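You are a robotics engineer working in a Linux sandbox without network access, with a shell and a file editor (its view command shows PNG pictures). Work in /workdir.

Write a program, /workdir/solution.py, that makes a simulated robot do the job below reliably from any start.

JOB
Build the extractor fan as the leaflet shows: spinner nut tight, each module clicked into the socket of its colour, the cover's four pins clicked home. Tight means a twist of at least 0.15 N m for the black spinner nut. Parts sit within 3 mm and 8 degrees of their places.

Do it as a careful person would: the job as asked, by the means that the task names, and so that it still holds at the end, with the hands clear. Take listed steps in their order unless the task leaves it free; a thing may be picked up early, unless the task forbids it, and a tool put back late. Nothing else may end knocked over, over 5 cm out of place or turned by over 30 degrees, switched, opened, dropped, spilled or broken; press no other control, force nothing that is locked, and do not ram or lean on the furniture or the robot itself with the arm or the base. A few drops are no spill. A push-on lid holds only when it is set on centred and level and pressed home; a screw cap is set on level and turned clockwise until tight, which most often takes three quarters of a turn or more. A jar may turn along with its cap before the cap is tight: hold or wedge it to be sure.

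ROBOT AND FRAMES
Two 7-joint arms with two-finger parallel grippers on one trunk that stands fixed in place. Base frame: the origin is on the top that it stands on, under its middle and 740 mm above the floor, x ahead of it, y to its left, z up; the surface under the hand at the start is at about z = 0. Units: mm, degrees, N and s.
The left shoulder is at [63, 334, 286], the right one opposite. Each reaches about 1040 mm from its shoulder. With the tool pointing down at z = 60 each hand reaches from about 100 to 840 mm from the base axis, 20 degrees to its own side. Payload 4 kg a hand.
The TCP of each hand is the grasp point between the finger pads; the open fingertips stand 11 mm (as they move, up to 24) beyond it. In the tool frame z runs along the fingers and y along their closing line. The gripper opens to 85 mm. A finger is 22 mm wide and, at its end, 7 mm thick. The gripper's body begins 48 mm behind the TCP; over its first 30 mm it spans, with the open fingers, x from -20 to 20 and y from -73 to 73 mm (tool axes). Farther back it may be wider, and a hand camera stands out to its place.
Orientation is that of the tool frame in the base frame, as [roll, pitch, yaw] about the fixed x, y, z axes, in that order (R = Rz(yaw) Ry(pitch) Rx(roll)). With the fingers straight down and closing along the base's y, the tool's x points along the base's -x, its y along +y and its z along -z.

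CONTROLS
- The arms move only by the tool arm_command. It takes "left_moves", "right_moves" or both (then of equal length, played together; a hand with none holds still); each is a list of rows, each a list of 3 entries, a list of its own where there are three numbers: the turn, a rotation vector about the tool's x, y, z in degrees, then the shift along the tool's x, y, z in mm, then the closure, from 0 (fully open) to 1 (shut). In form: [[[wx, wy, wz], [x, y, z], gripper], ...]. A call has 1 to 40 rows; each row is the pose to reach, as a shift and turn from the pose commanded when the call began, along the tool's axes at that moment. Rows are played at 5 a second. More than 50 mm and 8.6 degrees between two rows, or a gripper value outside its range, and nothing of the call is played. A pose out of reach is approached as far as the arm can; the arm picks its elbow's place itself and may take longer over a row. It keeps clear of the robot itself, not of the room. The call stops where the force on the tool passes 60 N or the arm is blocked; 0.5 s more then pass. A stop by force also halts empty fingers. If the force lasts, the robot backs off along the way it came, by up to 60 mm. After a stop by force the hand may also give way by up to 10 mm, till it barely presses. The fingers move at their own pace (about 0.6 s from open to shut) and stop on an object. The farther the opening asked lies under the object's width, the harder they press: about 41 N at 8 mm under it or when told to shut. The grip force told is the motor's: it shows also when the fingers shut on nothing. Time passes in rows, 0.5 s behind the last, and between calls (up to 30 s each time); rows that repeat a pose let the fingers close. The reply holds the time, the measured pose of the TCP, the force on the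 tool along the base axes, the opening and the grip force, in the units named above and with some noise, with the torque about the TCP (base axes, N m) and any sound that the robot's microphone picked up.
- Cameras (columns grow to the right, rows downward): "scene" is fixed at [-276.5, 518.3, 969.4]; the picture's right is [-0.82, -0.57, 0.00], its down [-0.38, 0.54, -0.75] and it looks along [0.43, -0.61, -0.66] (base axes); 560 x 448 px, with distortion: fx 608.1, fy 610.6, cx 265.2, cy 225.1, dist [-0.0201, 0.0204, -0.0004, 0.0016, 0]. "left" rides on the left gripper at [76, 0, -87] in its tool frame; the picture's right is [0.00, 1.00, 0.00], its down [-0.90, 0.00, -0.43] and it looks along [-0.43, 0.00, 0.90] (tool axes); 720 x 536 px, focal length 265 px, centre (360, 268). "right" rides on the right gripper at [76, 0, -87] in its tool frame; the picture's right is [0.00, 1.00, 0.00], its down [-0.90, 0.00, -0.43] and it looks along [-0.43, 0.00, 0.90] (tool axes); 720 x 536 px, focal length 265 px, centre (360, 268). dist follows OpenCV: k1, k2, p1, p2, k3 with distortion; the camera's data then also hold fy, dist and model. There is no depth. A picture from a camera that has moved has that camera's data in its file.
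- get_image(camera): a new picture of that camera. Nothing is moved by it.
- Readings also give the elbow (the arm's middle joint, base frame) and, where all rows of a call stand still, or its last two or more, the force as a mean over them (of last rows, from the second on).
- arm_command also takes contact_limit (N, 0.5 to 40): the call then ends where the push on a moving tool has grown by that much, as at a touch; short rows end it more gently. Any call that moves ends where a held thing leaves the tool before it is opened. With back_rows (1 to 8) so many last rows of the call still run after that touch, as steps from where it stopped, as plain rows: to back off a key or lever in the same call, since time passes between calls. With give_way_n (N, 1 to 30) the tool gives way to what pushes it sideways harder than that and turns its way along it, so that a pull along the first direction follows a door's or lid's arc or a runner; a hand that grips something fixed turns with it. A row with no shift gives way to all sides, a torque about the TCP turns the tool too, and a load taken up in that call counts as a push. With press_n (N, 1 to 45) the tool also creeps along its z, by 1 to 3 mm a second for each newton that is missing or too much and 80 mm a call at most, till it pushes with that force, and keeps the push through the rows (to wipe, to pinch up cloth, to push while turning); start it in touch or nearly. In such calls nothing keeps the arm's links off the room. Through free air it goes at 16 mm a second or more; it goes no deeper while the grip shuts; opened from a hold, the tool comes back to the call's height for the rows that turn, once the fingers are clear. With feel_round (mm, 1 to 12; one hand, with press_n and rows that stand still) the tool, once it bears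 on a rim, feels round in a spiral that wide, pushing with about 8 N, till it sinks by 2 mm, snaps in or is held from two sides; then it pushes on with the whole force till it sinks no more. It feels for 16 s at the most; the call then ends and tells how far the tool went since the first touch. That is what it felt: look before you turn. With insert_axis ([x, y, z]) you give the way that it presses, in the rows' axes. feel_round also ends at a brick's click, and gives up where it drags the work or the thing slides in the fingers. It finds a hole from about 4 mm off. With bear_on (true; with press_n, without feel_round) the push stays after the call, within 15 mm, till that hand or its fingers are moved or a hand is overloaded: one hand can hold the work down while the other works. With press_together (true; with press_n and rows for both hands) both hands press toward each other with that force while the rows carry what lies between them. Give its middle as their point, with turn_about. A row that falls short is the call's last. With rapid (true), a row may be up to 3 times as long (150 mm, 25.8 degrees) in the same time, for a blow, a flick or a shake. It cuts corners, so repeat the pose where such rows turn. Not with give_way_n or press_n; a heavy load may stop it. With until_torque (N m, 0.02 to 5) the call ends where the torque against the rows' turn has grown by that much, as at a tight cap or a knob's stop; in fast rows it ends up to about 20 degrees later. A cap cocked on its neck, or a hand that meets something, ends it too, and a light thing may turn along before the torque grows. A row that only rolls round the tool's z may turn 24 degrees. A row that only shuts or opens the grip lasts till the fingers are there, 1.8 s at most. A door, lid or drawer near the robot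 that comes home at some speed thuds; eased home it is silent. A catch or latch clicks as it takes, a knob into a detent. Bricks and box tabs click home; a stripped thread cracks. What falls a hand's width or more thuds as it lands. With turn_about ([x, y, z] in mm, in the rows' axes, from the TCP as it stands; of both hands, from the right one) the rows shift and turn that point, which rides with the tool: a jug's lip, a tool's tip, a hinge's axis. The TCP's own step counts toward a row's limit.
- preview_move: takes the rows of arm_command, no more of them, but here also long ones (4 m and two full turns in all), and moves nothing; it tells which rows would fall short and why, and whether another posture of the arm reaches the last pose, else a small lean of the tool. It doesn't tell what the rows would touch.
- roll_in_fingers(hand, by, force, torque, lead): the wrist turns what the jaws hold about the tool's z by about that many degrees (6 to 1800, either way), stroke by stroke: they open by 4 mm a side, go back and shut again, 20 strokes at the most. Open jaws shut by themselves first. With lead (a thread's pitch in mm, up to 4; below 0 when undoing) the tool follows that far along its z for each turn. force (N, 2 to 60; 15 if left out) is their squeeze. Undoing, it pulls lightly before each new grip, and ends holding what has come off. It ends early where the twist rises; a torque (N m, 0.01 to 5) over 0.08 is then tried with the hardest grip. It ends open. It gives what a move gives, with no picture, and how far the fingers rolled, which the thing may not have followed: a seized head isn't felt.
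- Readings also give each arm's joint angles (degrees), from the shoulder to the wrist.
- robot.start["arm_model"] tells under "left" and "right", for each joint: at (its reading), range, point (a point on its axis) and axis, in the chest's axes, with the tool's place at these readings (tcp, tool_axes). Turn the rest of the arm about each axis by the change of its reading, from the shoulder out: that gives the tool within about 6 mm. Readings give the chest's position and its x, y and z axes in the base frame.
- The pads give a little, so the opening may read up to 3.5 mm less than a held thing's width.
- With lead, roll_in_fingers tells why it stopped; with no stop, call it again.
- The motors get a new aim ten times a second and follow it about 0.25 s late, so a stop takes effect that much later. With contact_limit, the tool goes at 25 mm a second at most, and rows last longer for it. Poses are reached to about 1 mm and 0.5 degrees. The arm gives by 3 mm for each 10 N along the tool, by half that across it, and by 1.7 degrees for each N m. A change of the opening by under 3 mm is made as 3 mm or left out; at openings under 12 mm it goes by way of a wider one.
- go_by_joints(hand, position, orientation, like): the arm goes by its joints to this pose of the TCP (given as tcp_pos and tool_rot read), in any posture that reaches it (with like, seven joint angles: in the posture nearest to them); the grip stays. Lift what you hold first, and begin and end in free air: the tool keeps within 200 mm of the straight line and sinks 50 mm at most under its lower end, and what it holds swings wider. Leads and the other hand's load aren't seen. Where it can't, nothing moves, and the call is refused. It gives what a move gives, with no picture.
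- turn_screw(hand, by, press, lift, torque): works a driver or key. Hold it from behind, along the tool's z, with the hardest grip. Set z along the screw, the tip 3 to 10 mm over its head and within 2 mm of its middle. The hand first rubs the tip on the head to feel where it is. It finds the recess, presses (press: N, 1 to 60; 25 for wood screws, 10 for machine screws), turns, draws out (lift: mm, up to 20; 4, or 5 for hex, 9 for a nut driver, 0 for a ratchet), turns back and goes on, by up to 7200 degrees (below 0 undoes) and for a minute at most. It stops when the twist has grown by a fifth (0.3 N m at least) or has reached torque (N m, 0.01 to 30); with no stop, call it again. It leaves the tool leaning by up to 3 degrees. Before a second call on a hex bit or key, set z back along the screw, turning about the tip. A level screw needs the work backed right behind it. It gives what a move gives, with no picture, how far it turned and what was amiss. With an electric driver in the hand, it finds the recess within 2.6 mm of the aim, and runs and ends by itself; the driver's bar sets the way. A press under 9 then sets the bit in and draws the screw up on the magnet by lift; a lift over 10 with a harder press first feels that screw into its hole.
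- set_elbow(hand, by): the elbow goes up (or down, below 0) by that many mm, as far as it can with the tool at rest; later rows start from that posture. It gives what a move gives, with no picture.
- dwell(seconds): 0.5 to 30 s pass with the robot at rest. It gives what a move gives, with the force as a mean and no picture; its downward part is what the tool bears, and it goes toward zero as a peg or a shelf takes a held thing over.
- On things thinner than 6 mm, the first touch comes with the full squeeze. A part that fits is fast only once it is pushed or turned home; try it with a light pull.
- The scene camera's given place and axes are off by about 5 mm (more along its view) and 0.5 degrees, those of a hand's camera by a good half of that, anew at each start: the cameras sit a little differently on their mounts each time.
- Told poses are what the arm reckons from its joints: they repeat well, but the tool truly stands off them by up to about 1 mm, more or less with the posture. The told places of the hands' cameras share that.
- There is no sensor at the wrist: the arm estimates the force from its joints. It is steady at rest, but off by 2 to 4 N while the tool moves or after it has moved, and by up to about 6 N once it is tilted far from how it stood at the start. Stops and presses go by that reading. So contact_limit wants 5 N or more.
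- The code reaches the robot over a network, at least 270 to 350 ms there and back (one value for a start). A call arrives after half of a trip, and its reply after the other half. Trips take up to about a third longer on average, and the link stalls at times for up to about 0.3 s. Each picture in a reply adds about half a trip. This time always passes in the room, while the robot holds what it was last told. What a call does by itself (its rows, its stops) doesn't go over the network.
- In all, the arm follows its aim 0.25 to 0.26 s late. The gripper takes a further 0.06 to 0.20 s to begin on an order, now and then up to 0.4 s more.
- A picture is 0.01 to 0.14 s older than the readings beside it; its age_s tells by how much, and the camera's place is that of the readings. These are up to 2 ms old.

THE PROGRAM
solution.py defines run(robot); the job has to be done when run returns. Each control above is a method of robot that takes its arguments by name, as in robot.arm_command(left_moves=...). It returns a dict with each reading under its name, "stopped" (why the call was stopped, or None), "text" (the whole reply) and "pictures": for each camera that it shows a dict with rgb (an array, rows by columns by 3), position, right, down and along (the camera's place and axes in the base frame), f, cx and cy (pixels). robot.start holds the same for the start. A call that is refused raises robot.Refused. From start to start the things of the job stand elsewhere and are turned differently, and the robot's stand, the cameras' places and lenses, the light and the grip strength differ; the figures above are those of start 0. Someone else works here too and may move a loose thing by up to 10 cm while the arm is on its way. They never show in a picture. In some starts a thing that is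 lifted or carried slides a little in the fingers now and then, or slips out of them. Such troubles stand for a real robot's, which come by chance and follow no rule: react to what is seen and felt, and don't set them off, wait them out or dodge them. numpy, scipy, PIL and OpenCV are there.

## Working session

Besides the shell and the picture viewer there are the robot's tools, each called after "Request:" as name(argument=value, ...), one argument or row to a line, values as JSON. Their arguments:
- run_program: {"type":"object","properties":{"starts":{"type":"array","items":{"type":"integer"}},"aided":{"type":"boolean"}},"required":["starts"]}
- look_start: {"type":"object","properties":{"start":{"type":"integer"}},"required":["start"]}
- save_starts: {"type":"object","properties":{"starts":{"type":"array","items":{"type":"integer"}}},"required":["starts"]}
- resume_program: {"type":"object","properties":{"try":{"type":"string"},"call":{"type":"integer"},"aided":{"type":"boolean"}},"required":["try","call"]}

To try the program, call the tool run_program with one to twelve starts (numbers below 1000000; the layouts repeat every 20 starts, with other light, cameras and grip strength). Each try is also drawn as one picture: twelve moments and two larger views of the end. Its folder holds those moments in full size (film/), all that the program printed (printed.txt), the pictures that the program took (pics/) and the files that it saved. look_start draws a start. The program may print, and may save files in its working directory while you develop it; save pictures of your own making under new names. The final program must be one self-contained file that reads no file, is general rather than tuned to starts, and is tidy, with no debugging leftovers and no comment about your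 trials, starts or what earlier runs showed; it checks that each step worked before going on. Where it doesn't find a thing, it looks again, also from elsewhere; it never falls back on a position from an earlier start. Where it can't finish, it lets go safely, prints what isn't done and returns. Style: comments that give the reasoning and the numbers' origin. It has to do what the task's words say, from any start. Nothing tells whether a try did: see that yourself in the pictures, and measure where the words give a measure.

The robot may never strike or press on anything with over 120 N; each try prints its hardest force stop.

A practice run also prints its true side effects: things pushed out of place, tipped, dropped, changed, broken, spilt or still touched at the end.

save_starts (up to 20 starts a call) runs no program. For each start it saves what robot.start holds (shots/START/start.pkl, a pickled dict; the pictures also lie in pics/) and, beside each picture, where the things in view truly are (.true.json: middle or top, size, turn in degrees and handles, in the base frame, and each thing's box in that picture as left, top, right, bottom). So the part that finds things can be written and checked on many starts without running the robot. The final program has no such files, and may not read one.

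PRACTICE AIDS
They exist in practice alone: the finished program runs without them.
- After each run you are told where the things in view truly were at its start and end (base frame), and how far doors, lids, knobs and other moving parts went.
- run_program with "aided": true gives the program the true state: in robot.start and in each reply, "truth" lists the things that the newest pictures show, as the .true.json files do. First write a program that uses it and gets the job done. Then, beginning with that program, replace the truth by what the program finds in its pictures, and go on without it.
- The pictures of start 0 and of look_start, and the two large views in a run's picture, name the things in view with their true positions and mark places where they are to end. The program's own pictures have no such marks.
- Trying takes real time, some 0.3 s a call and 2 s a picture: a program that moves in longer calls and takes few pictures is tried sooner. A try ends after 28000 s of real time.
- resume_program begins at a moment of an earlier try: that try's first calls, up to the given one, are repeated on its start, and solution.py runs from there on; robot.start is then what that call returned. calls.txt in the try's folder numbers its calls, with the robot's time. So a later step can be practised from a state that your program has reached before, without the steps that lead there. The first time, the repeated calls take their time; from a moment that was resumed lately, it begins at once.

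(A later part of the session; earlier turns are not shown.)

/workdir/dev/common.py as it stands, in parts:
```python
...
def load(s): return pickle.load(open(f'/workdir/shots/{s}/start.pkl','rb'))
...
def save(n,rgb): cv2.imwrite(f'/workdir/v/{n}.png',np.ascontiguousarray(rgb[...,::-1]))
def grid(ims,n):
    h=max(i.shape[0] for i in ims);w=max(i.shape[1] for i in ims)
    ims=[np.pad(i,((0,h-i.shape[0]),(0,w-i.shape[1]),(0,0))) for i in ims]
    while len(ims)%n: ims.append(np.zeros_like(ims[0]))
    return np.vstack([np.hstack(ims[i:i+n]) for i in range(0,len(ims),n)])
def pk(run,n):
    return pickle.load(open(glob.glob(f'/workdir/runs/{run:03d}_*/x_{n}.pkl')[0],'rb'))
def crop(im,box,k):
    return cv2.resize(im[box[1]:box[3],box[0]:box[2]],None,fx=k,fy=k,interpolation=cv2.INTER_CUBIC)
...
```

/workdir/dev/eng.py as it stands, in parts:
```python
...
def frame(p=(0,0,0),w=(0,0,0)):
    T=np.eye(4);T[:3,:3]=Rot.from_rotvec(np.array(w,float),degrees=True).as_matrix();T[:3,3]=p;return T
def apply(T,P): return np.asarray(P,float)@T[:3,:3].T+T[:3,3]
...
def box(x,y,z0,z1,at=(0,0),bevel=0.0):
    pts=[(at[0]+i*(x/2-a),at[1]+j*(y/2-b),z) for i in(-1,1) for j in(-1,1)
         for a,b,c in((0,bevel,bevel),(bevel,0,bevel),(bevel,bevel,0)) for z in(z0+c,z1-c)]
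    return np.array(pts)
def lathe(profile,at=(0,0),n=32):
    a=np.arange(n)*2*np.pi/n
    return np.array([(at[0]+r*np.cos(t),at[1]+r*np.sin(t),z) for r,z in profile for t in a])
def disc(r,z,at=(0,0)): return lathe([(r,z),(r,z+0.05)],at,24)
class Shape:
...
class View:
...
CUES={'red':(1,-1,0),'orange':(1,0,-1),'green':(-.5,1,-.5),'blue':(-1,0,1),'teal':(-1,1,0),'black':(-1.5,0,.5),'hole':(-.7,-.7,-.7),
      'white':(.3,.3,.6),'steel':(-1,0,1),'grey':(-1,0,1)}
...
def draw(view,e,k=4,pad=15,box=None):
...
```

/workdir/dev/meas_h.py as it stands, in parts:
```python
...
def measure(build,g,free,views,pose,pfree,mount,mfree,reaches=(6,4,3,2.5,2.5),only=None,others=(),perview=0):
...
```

View /workdir/v/a.png

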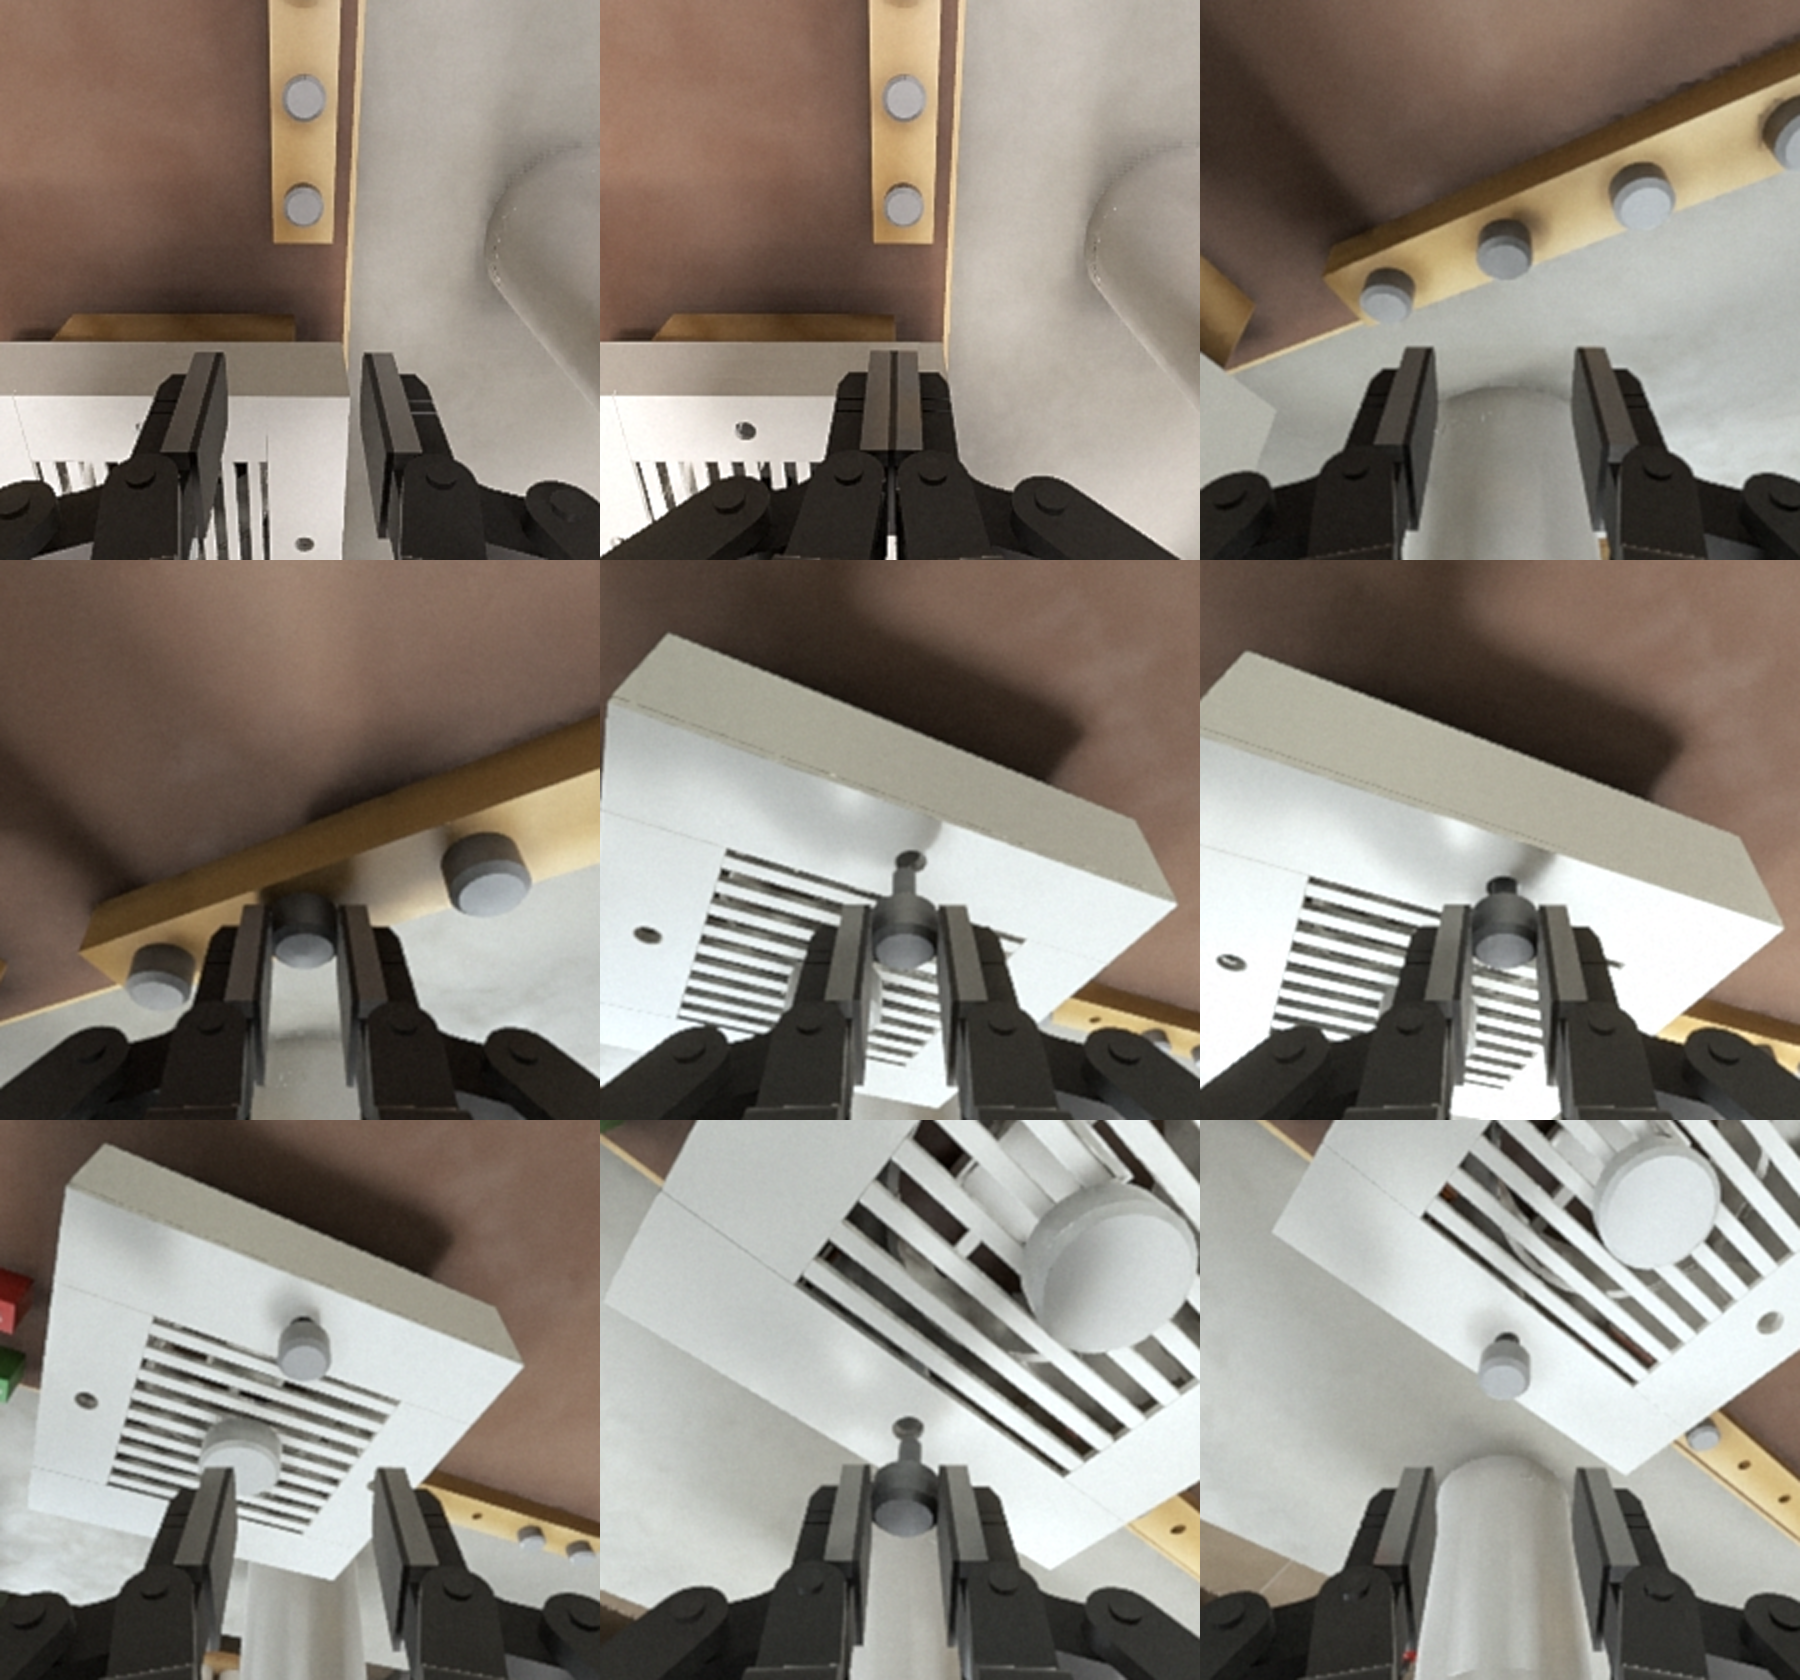

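```bash
cd /workdir/dev; python -c "
from common import *
save('a',grid([cv2.resize(np.array(load(s)['pictures']['scene']['rgb']),None,fx=.7,fy=.7,interpolation=cv2.INTER_AREA) for s in range(20)],5))
save('b',grid([cv2.resize(np.array(load(s)['pictures']['left']['rgb'])[:340],None,fx=.62,fy=.62,interpolation=cv2.INTER_AREA) for s in range(20)],4))
for s in range(20): d=load(s);print(s,d['chest position'],np.round(d['pictures']['scene']['position']),d['pictures']['left']['f'],d['pictures']['right']['f'])
"
```

```text
0 [-0.1, 0.3, 285.8] [-276.  518.  969.] 264.6 264.6
1 [0.0, -0.1, 285.7] [-233.  365.  615.] 264.6 264.6
2 [0.1, 0.1, 285.6] [ 35. 259. 902.] 264.6 264.6
3 [0.1, -0.1, 285.8] [ -3. 327. 784.] 264.6 264.6
4 [-0.0, -0.1, 285.7] [ 12. 299. 841.] 264.6 264.6
5 [0.0, 0.0, 285.8] [-303.  531.  969.] 264.6 264.6
6 [-0.0, -0.1, 285.9] [-119.  187.  833.] 264.6 264.6
7 [0.1, 0.0, 285.8] [ -31. -871.  634.] 264.6 264.6
8 [-0.0, -0.1, 285.6] [  48. -848.  695.] 264.6 264.6
9 [0.1, 0.1, 285.8] [-122.  214.  844.] 264.6 264.6
10 [-0.0, 0.1, 285.8] [ -25. -889.  612.] 264.6 264.6
11 [-0.0, 0.1, 285.8] [-52. 256. 822.] 264.6 264.6
12 [-0.0, -0.1, 285.8] [ 72. 243. 874.] 264.6 264.6
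13 [0.0, 0.0, 285.9] [ 38. 317. 813.] 264.6 264.6
14 [0.2, -0.0, 285.9] [ -4. 302. 830.] 264.6 264.6
15 [0.1, -0.0, 285.9] [-151.  221.  813.] 264.6 264.6
16 [0.0, 0.2, 285.7] [-223.  267.  745.] 264.6 264.6
17 [-0.1, 0.0, 285.8] [-102.  220.  842.] 264.6 264.6
18 [0.0, -0.1, 285.7] [-107.  291.  786.] 264.6 264.6
19 [0.0, 0.0, 285.7] [ -3. 370. 741.] 264.6 264.6
```

View /workdir/v/a.png

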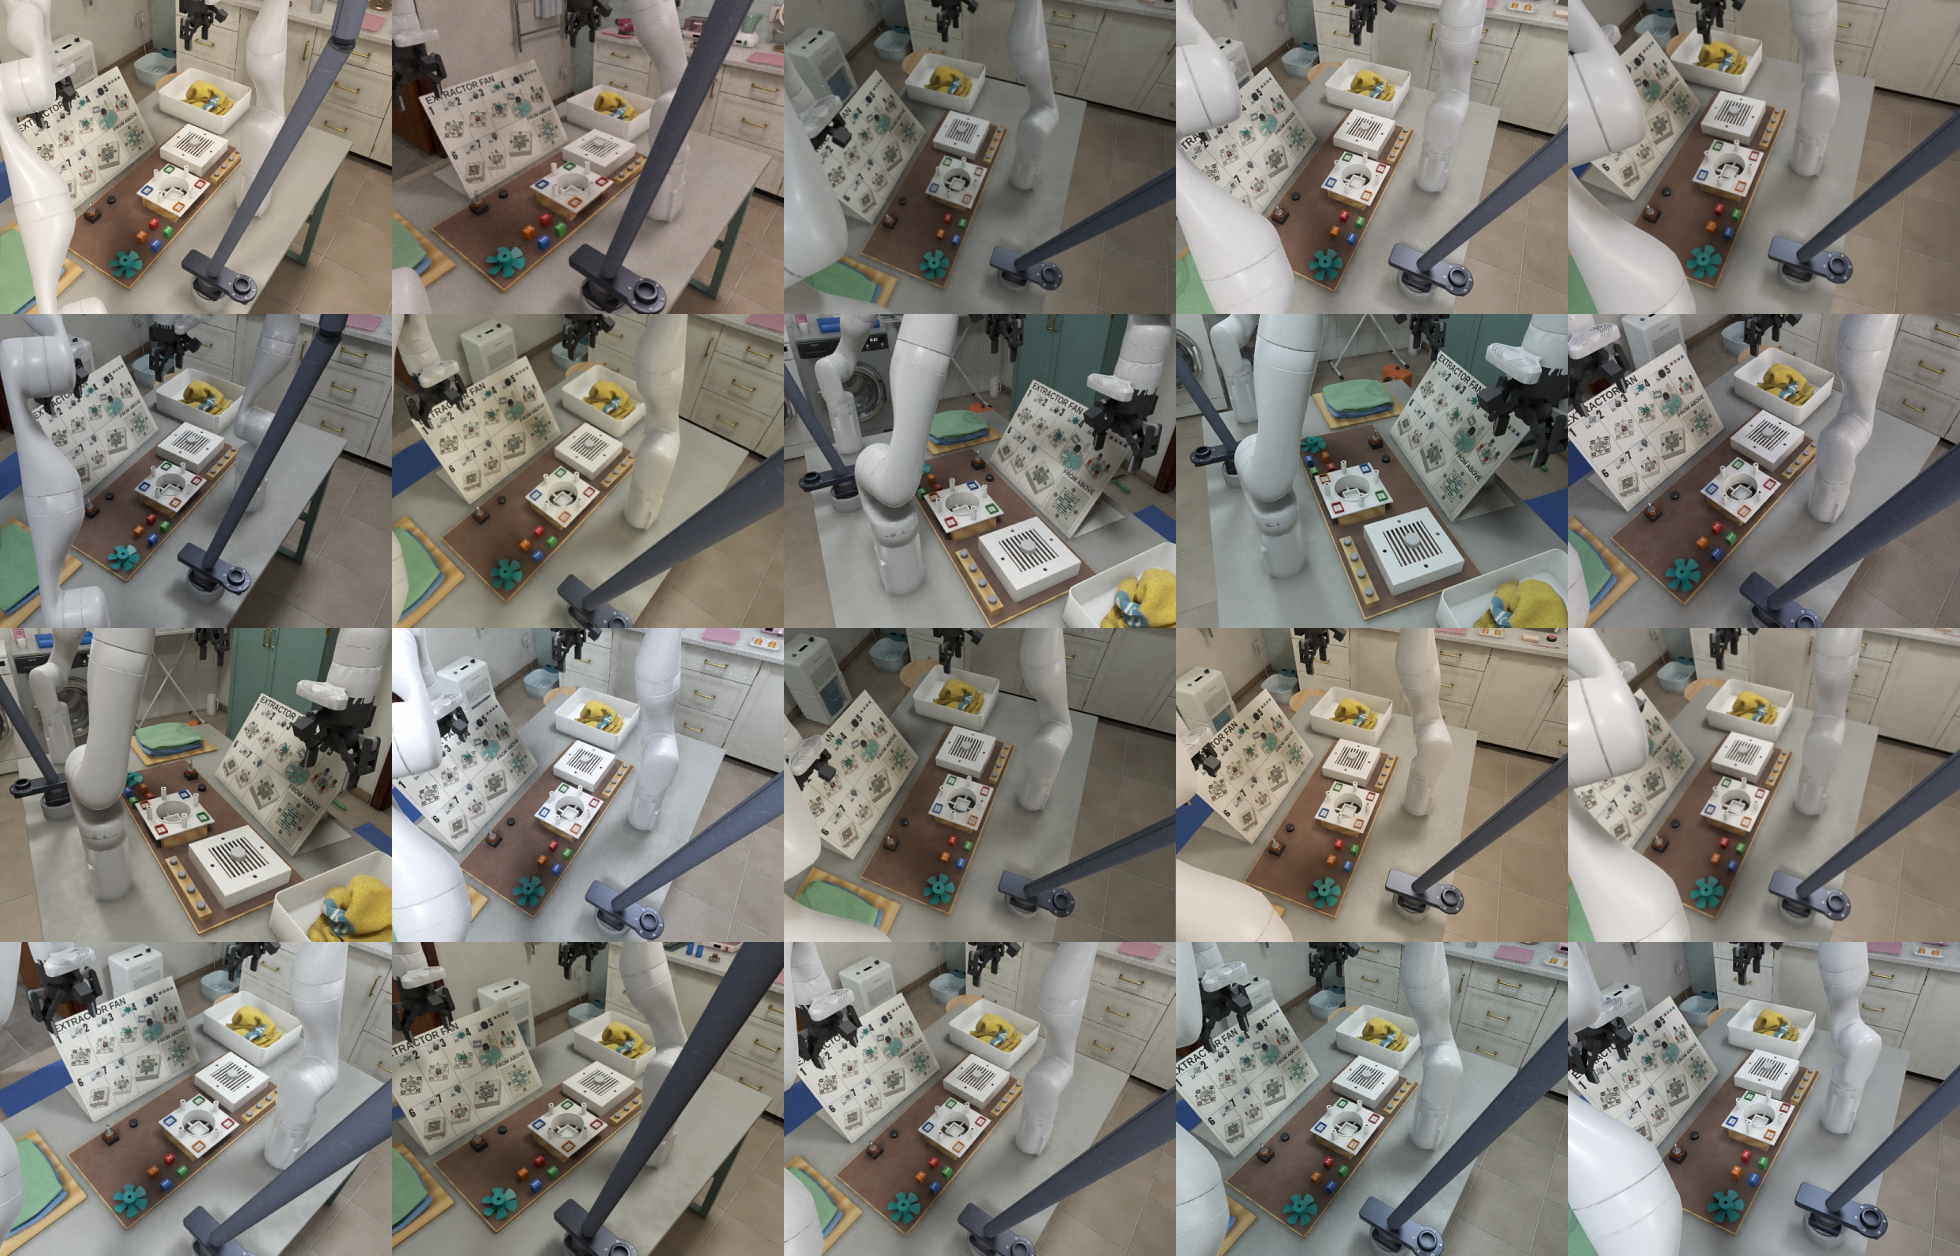

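View /workdir/v/b.png

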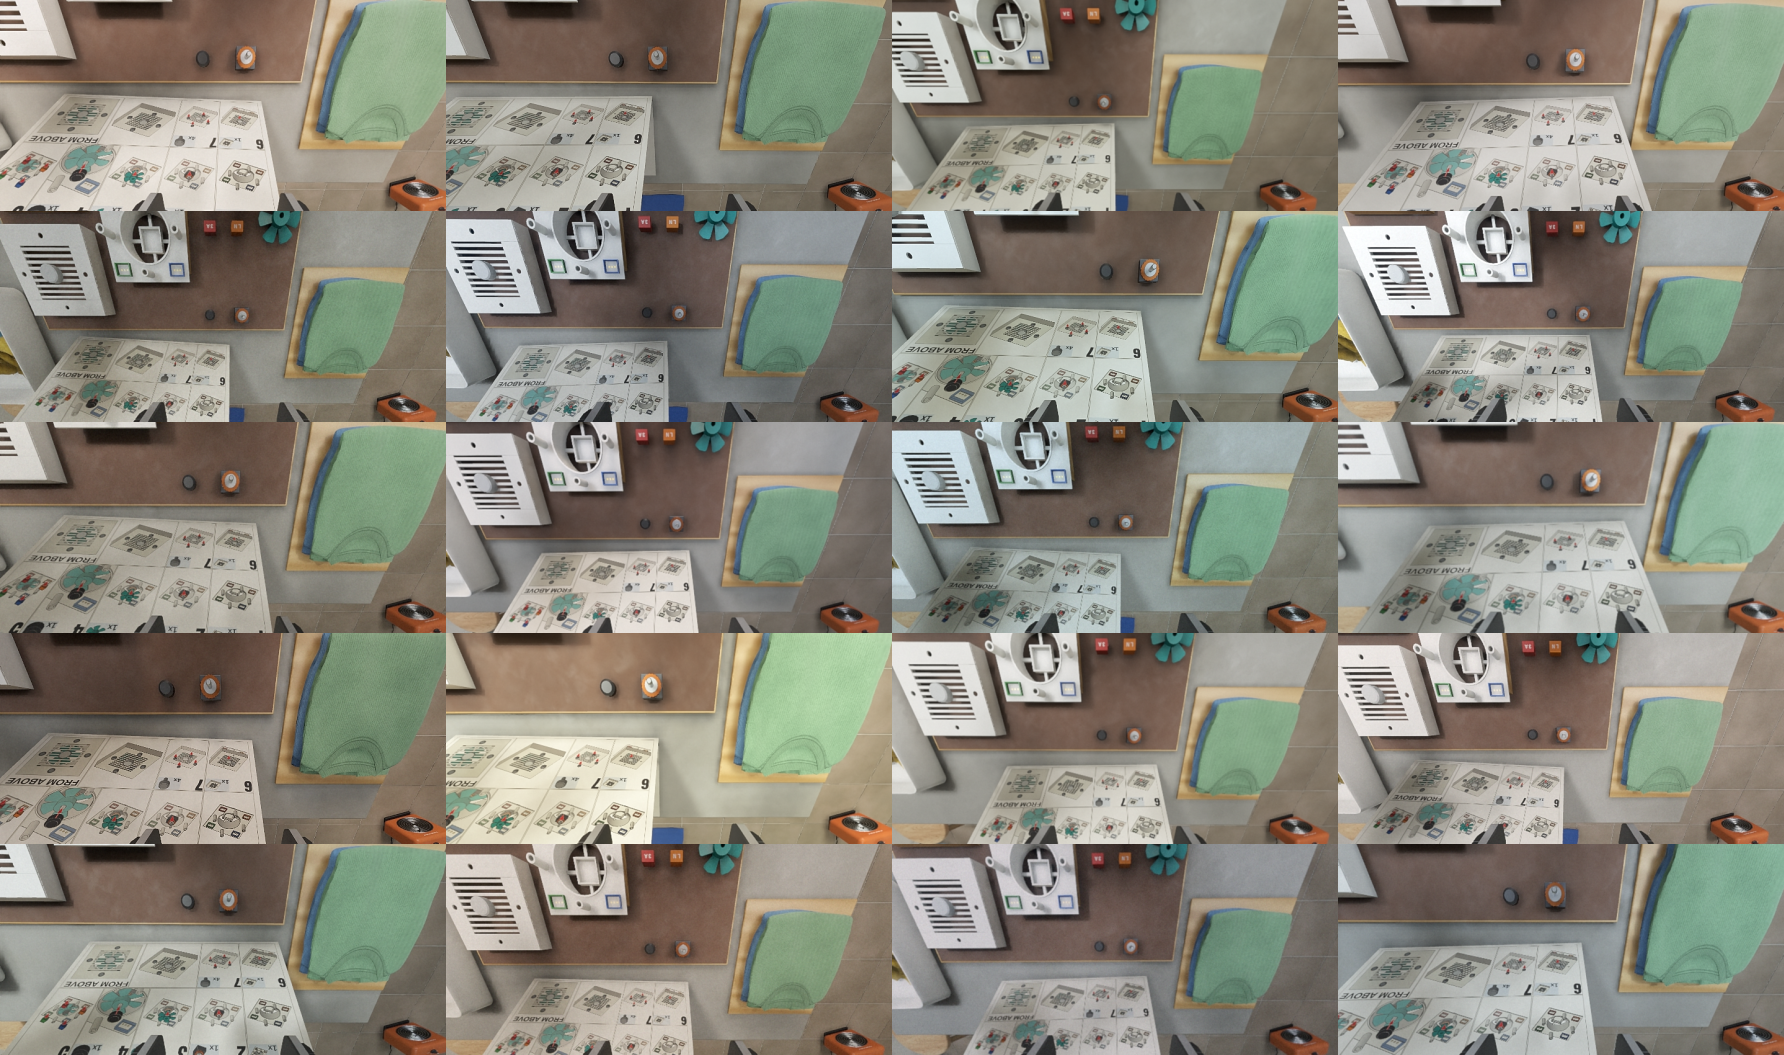

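```bash
cd /workdir/dev; ls ../runs/012_start0 ../runs/012_start0/pics | head -40 | tr '\n' ' '; cat > meas_c.py <<'E'
from meas_h import *
import eng
eng.CUES['white']=(.4,.4,.5);eng.CUES['pin']=(-.7,-.7,-.7)
views=[View(pk(3,f'c{i}')) for i in range(5)]
def cover(g):
    p=[('white',box(g['w'],g['w'],0,g['h']))]
    for a in((1,0),(0,1),(-1,0),(0,-1)): p.append(('hole',disc(g['hr'],g['h'],np.array(a)*g['pr'])))
    p.append(('knob',lathe([(17,g['h']),(17,57)])))
    return Shape(p)
g,pose,mount,E=measure(cover,dict(w=167,h=41,hr=4,pr=66),['w','h','hr'],views,frame((331,-420,9)),range(6),np.eye(4),range(6),only=['white','hole'],reaches=(8,5,3,2))
pickle.dump(mount,open('mountR0.pkl','wb'))
def pin(g,c='grey'): return Shape([(c,lathe([(g['r'],g['h0']),(g['r'],g['h1']),(g['r2'],28)]))])
vs=[View(pk(*n),mount) for n in [(3,'c1'),(3,'c4'),(3,'c2'),(12,'q0_pre')]]
g,p,m,E=measure(pin,dict(r=9,h0=15,h1=26,r2=7.5),['r','h0','h1'],vs,frame((201,-445,11)),[0,1,2],mount,[],reaches=(4,3,2))
ims=[draw(v,e,6) for v,e in zip(vs,E)]
ims+=[crop(pk(12,'q0_over')['rgb'],(335,250,390,335),6),crop(pk(12,'q1_over')['rgb'],(335,250,390,335),6)]
save('a',grid(ims,6))
save('b',grid([crop(pk(3,'i0')['rgb'],(270,110,450,290),3),crop(pk(3,'i1')['rgb'],(270,110,450,290),3),crop(pk(4,'i_grip')['rgb'],(250,180,470,360),3),crop(pk(4,'i_near')['rgb'],(250,180,470,360),3),crop(pk(4,'m_near')['rgb'],(250,150,470,330),3),crop(pk(4,'n_near')['rgb'],(250,180,470,360),3)],3))
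E
python meas_c.py; ls ../runs/004_start0/*.pkl | xargs -n1 basename | tr '\n' ' '
```

```text
../runs/012_start0: calls.txt film film.png pics printed.txt solution.py x_p_done.pkl x_p_grip.pkl x_p_in.pkl x_p_open.pkl x_p_over.pkl x_p_pre.pkl x_p_up.pkl x_q0_done.pkl x_q0_grip.pkl x_q0_in.pkl x_q0_over.pkl x_q0_pre.pkl x_q1_done.pkl x_q1_grip.pkl x_q1_in.pkl x_q1_over.pkl x_q1_pre.pkl  ../runs/012_start0/pics: 030_scene.json 030_scene.png 039_left.json 039_left.png 041_left.json 041_left.png 044_left.json 044_left.png 048_left.json 048_left.png 049_scene.json 049_scene.png 052_left.json 052_left.png 8 med 0.087 1964 {'w': 167.53, 'h': 41.91, 'hr': 3.92}
5 med 0.093 1957 {'w': 167.47, 'h': 41.9, 'hr': 4.06}
3 med 0.094 1967 {'w': 167.41, 'h': 41.87, 'hr': 4.07}
2 med 0.092 1967 {'w': 167.38, 'h': 41.84, 'hr': 4.08}
pose [ 332.06 -419.1     8.51] [ 0.09  0.02 -0.15] mount [-0.84  1.1  -0.7 ] [ 0.02 -0.14 -0.05]
4 med 0.216 109 {'r': 8.65, 'h0': 18.47, 'h1': 27.42}
3 med 0.197 100 {'r': 8.64, 'h0': 17.84, 'h1': 26.84}
2 med 0.204 103 {'r': 8.61, 'h0': 14.86, 'h1': 24.1}
pose [ 202.24 -444.16   13.16] [0. 0. 0.] mount [-0.84  1.1  -0.7 ] [ 0.02 -0.14 -0.05]
x_i_done.pkl x_i_doner.pkl x_i_grip.pkl x_i_in.pkl x_i_inr.pkl x_i_near.pkl x_i_nearr.pkl x_i_over.pkl x_i_overr.pkl x_i_pre.pkl x_m_done.pkl x_m_doner.pkl x_m_grip.pkl x_m_in.pkl x_m_inr.pkl x_m_near.pkl x_m_nearr.pkl x_m_over.pkl x_m_overr.pkl x_m_pre.pkl x_n_grip.pkl x_n_in.pkl x_n_inr.pkl x_n_near.pkl x_n_nearr.pkl x_n_over.pkl x_n_overr.pkl x_n_pre.pkl 
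```

View /workdir/v/a.png

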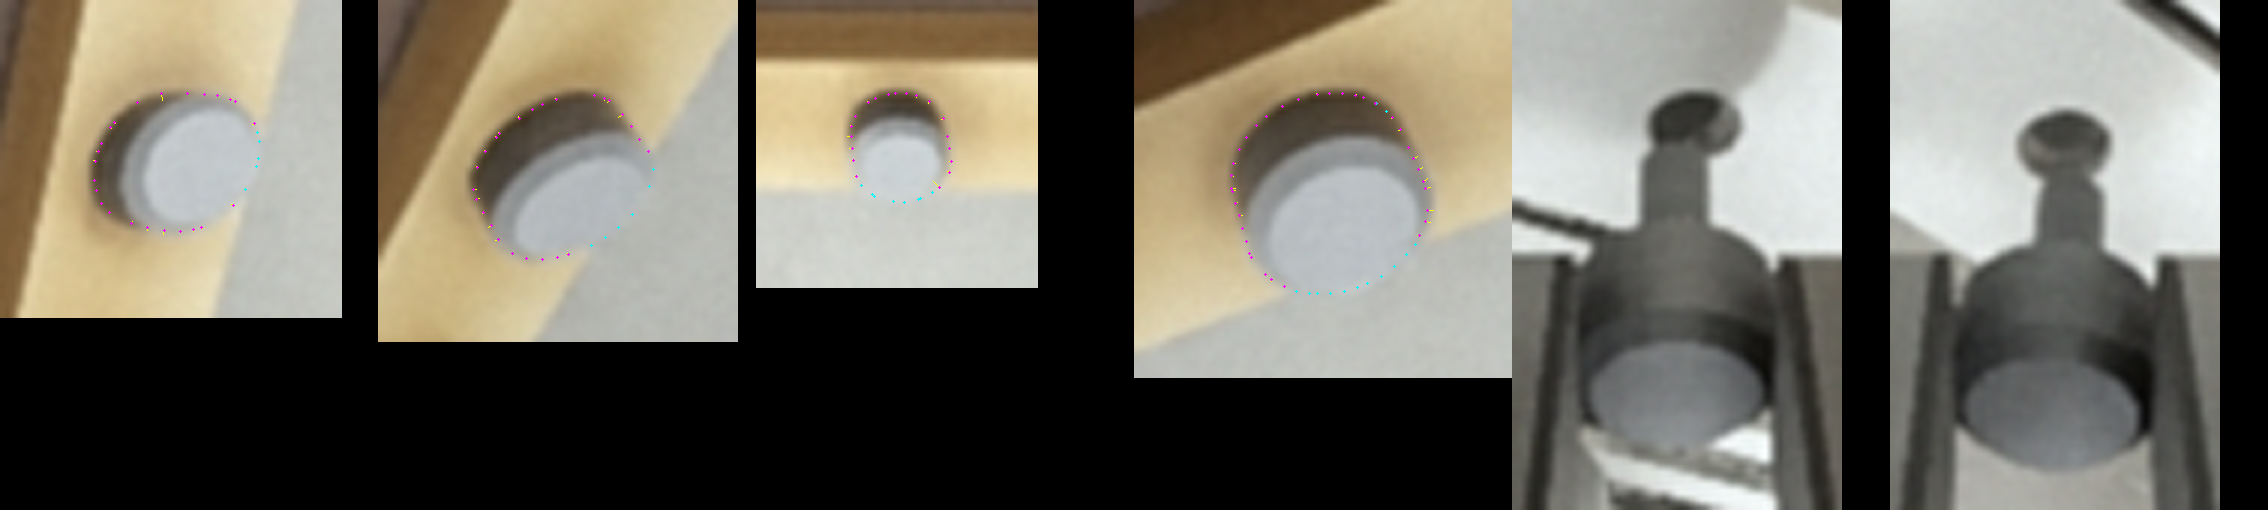

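View /workdir/v/b.png

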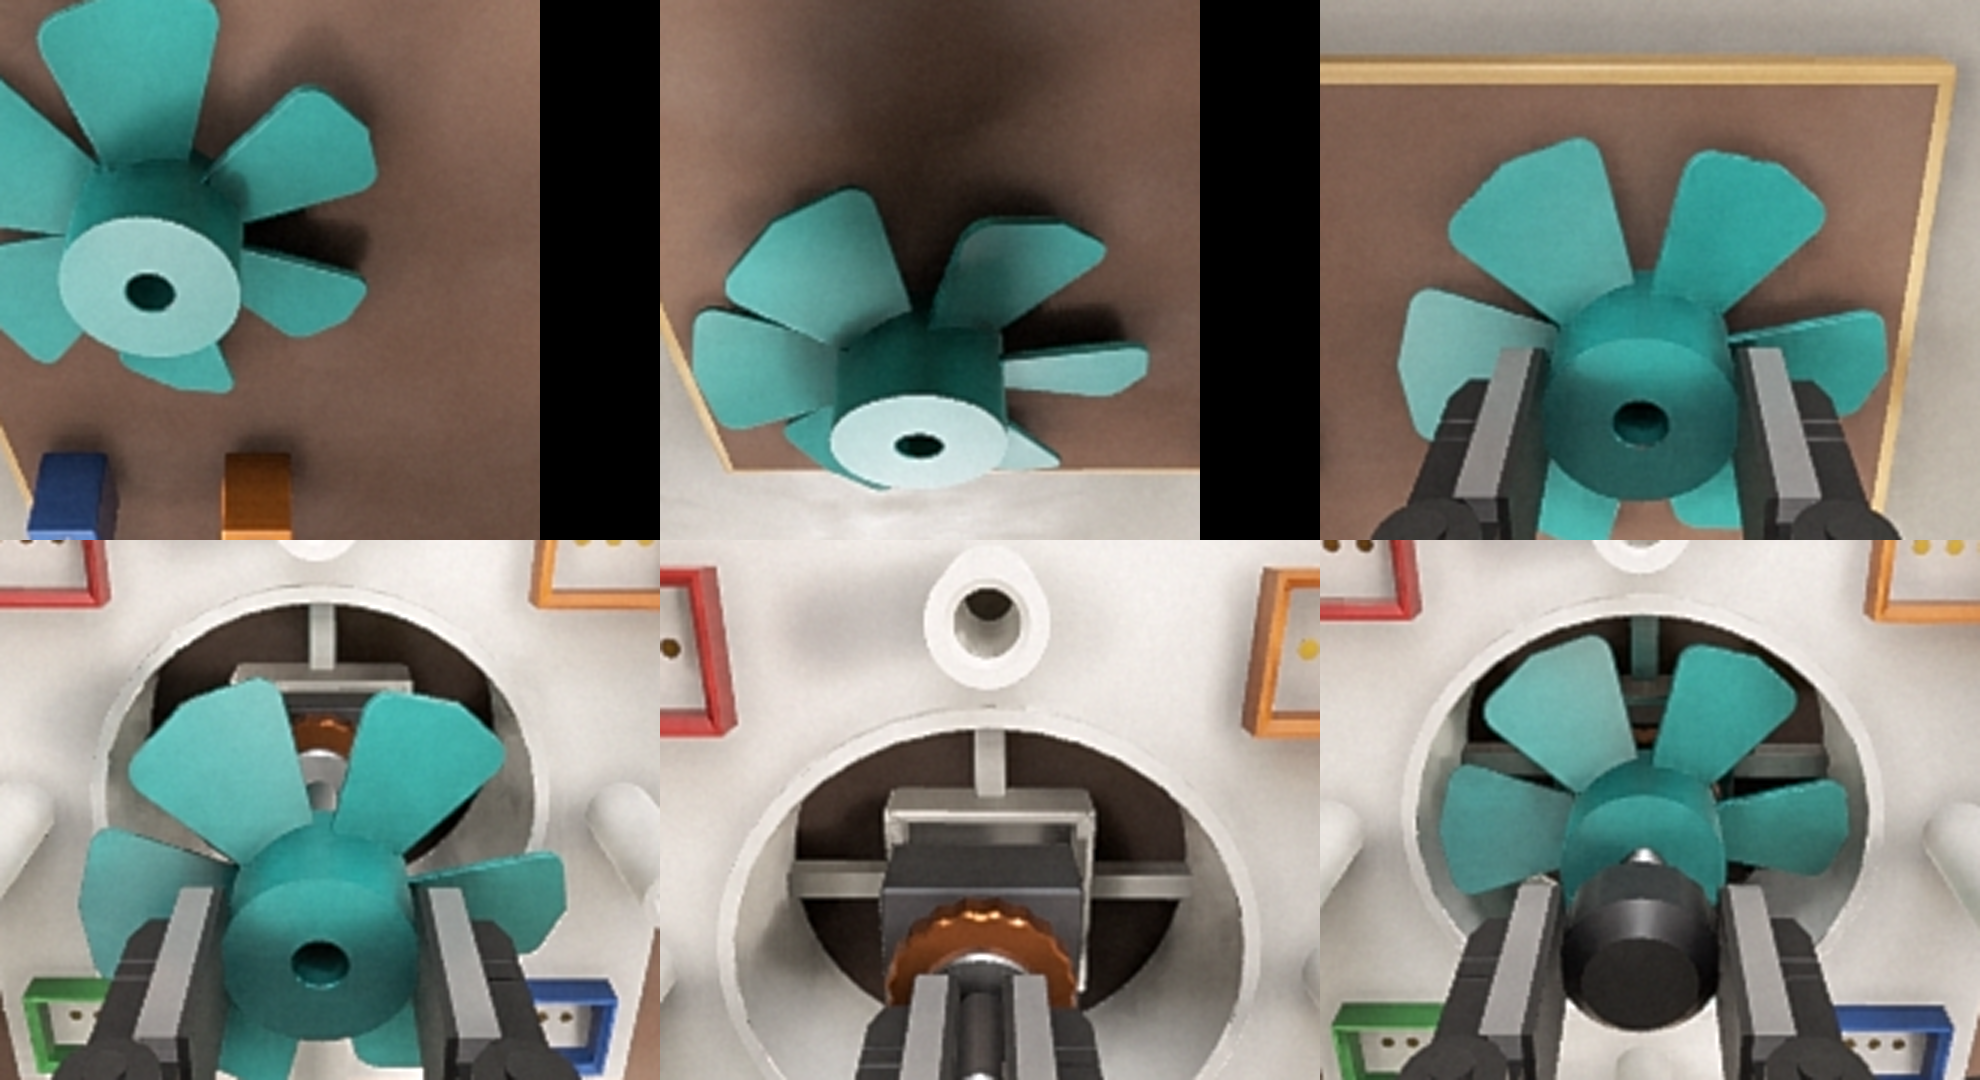

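```bash
cd /workdir/dev; cat > meas_i.py <<'E'
from meas_h import *
import eng
mL=pickle.load(open('mountL0.pkl','rb'));mR=pickle.load(open('mountR0.pkl','rb'))
def imp(g):
    p=[('teal',lathe([(16,0),(16,23)])),('hole',disc(g['b'],23))]
    for k in range(6):
        T=frame(w=(0,0,60*k))@frame((0,0,g['hc']),(g['be'],0,0))
        o=[(14,g['a0']),(g['r1'],g['a1']),(g['r1']+2,g['a1']-.3),(g['r1']+3.5,g['a1']-2),(g['r2'],0.5)]
        p.append(('teal',apply(T,[(r,s*a,z) for r,a in o for s in(-1,1) for z in(-.8,.8)])))
    return Shape(p)
vs=[View(pk(*n),mL) for n in [(3,'i0'),(3,'i1'),(4,'i_pre'),(2,'part3')]]
for be in(25,-25):
  g,p,m,E=measure(imp,dict(b=4.3,hc=8,be=be,a0=7,a1=15,r1=37,r2=43),[],vs,frame((227,60,9),(0,0,30)),[0,1,5],mL,[],reaches=(6,4))
  g,p,m,E=measure(imp,g,['b','hc','be','a0','a1','r1','r2'],vs,p,[0,1,5],mL,[],reaches=(6,6,5,4,3,2,2))
  save(f'a{be}',grid([draw(v,e,3) for v,e in zip(vs,E)],4))
eng.CUES['grey']=(-1.2,-.3,.6)
def pin(g,c='grey'): return Shape([(c,lathe([(9,g['h0']),(9,g['h1']),(g['r2'],28)]))])
vs=[View(pk(*n),mR) for n in [(3,'c1'),(3,'c4'),(3,'c2'),(12,'q0_pre')]]
g,p,m,E=measure(pin,dict(h0=17,h1=26,r2=7.3),['h0','h1'],vs,frame((202,-444,10.5)),[0,1],mR,[],reaches=(3,2,2))
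E
python meas_i.py | grep -v '^[456] '
```

```text
pose [226.54  60.22   9.  ] [ 0.   0.  31.1] mount [ 1.6  -0.62  0.11] [-0.05 -0.07 -0.08]
3 med 0.434 1245 {'b': 4.32, 'hc': 5.82, 'be': 17.42, 'a0': 7.09, 'a1': 13.73, 'r1': 36.82, 'r2': 43.13}
2 med 0.425 1232 {'b': 4.22, 'hc': 5.84, 'be': 17.44, 'a0': 7.0, 'a1': 13.75, 'r1': 36.78, 'r2': 43.16}
2 med 0.415 1236 {'b': 4.21, 'hc': 5.83, 'be': 17.43, 'a0': 7.03, 'a1': 13.74, 'r1': 36.78, 'r2': 43.15}
pose [226.5   60.07   9.  ] [ 0.    0.   30.22] mount [ 1.6  -0.62  0.11] [-0.05 -0.07 -0.08]
pose [226.49  59.87   9.  ] [ 0.    0.   28.45] mount [ 1.6  -0.62  0.11] [-0.05 -0.07 -0.08]
3 med 0.445 1230 {'b': 4.21, 'hc': 5.81, 'be': 17.43, 'a0': 7.06, 'a1': 13.74, 'r1': 36.83, 'r2': 43.14}
2 med 0.421 1236 {'b': 4.2, 'hc': 5.84, 'be': 17.44, 'a0': 6.99, 'a1': 13.76, 'r1': 36.78, 'r2': 43.17}
2 med 0.428 1238 {'b': 4.24, 'hc': 5.84, 'be': 17.47, 'a0': 7.03, 'a1': 13.74, 'r1': 36.8, 'r2': 43.13}
pose [226.51  60.06   9.  ] [ 0.    0.   30.21] mount [ 1.6  -0.62  0.11] [-0.05 -0.07 -0.08]
3 med 0.229 110 {'h0': 17.65, 'h1': 26.1}
2 med 0.251 111 {'h0': 17.77, 'h1': 26.26}
2 med 0.263 111 {'h0': 18.04, 'h1': 26.43}
pose [ 202.45 -444.25   10.5 ] [0. 0. 0.] mount [-0.84  1.1  -0.7 ] [ 0.02 -0.14 -0.05]
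```

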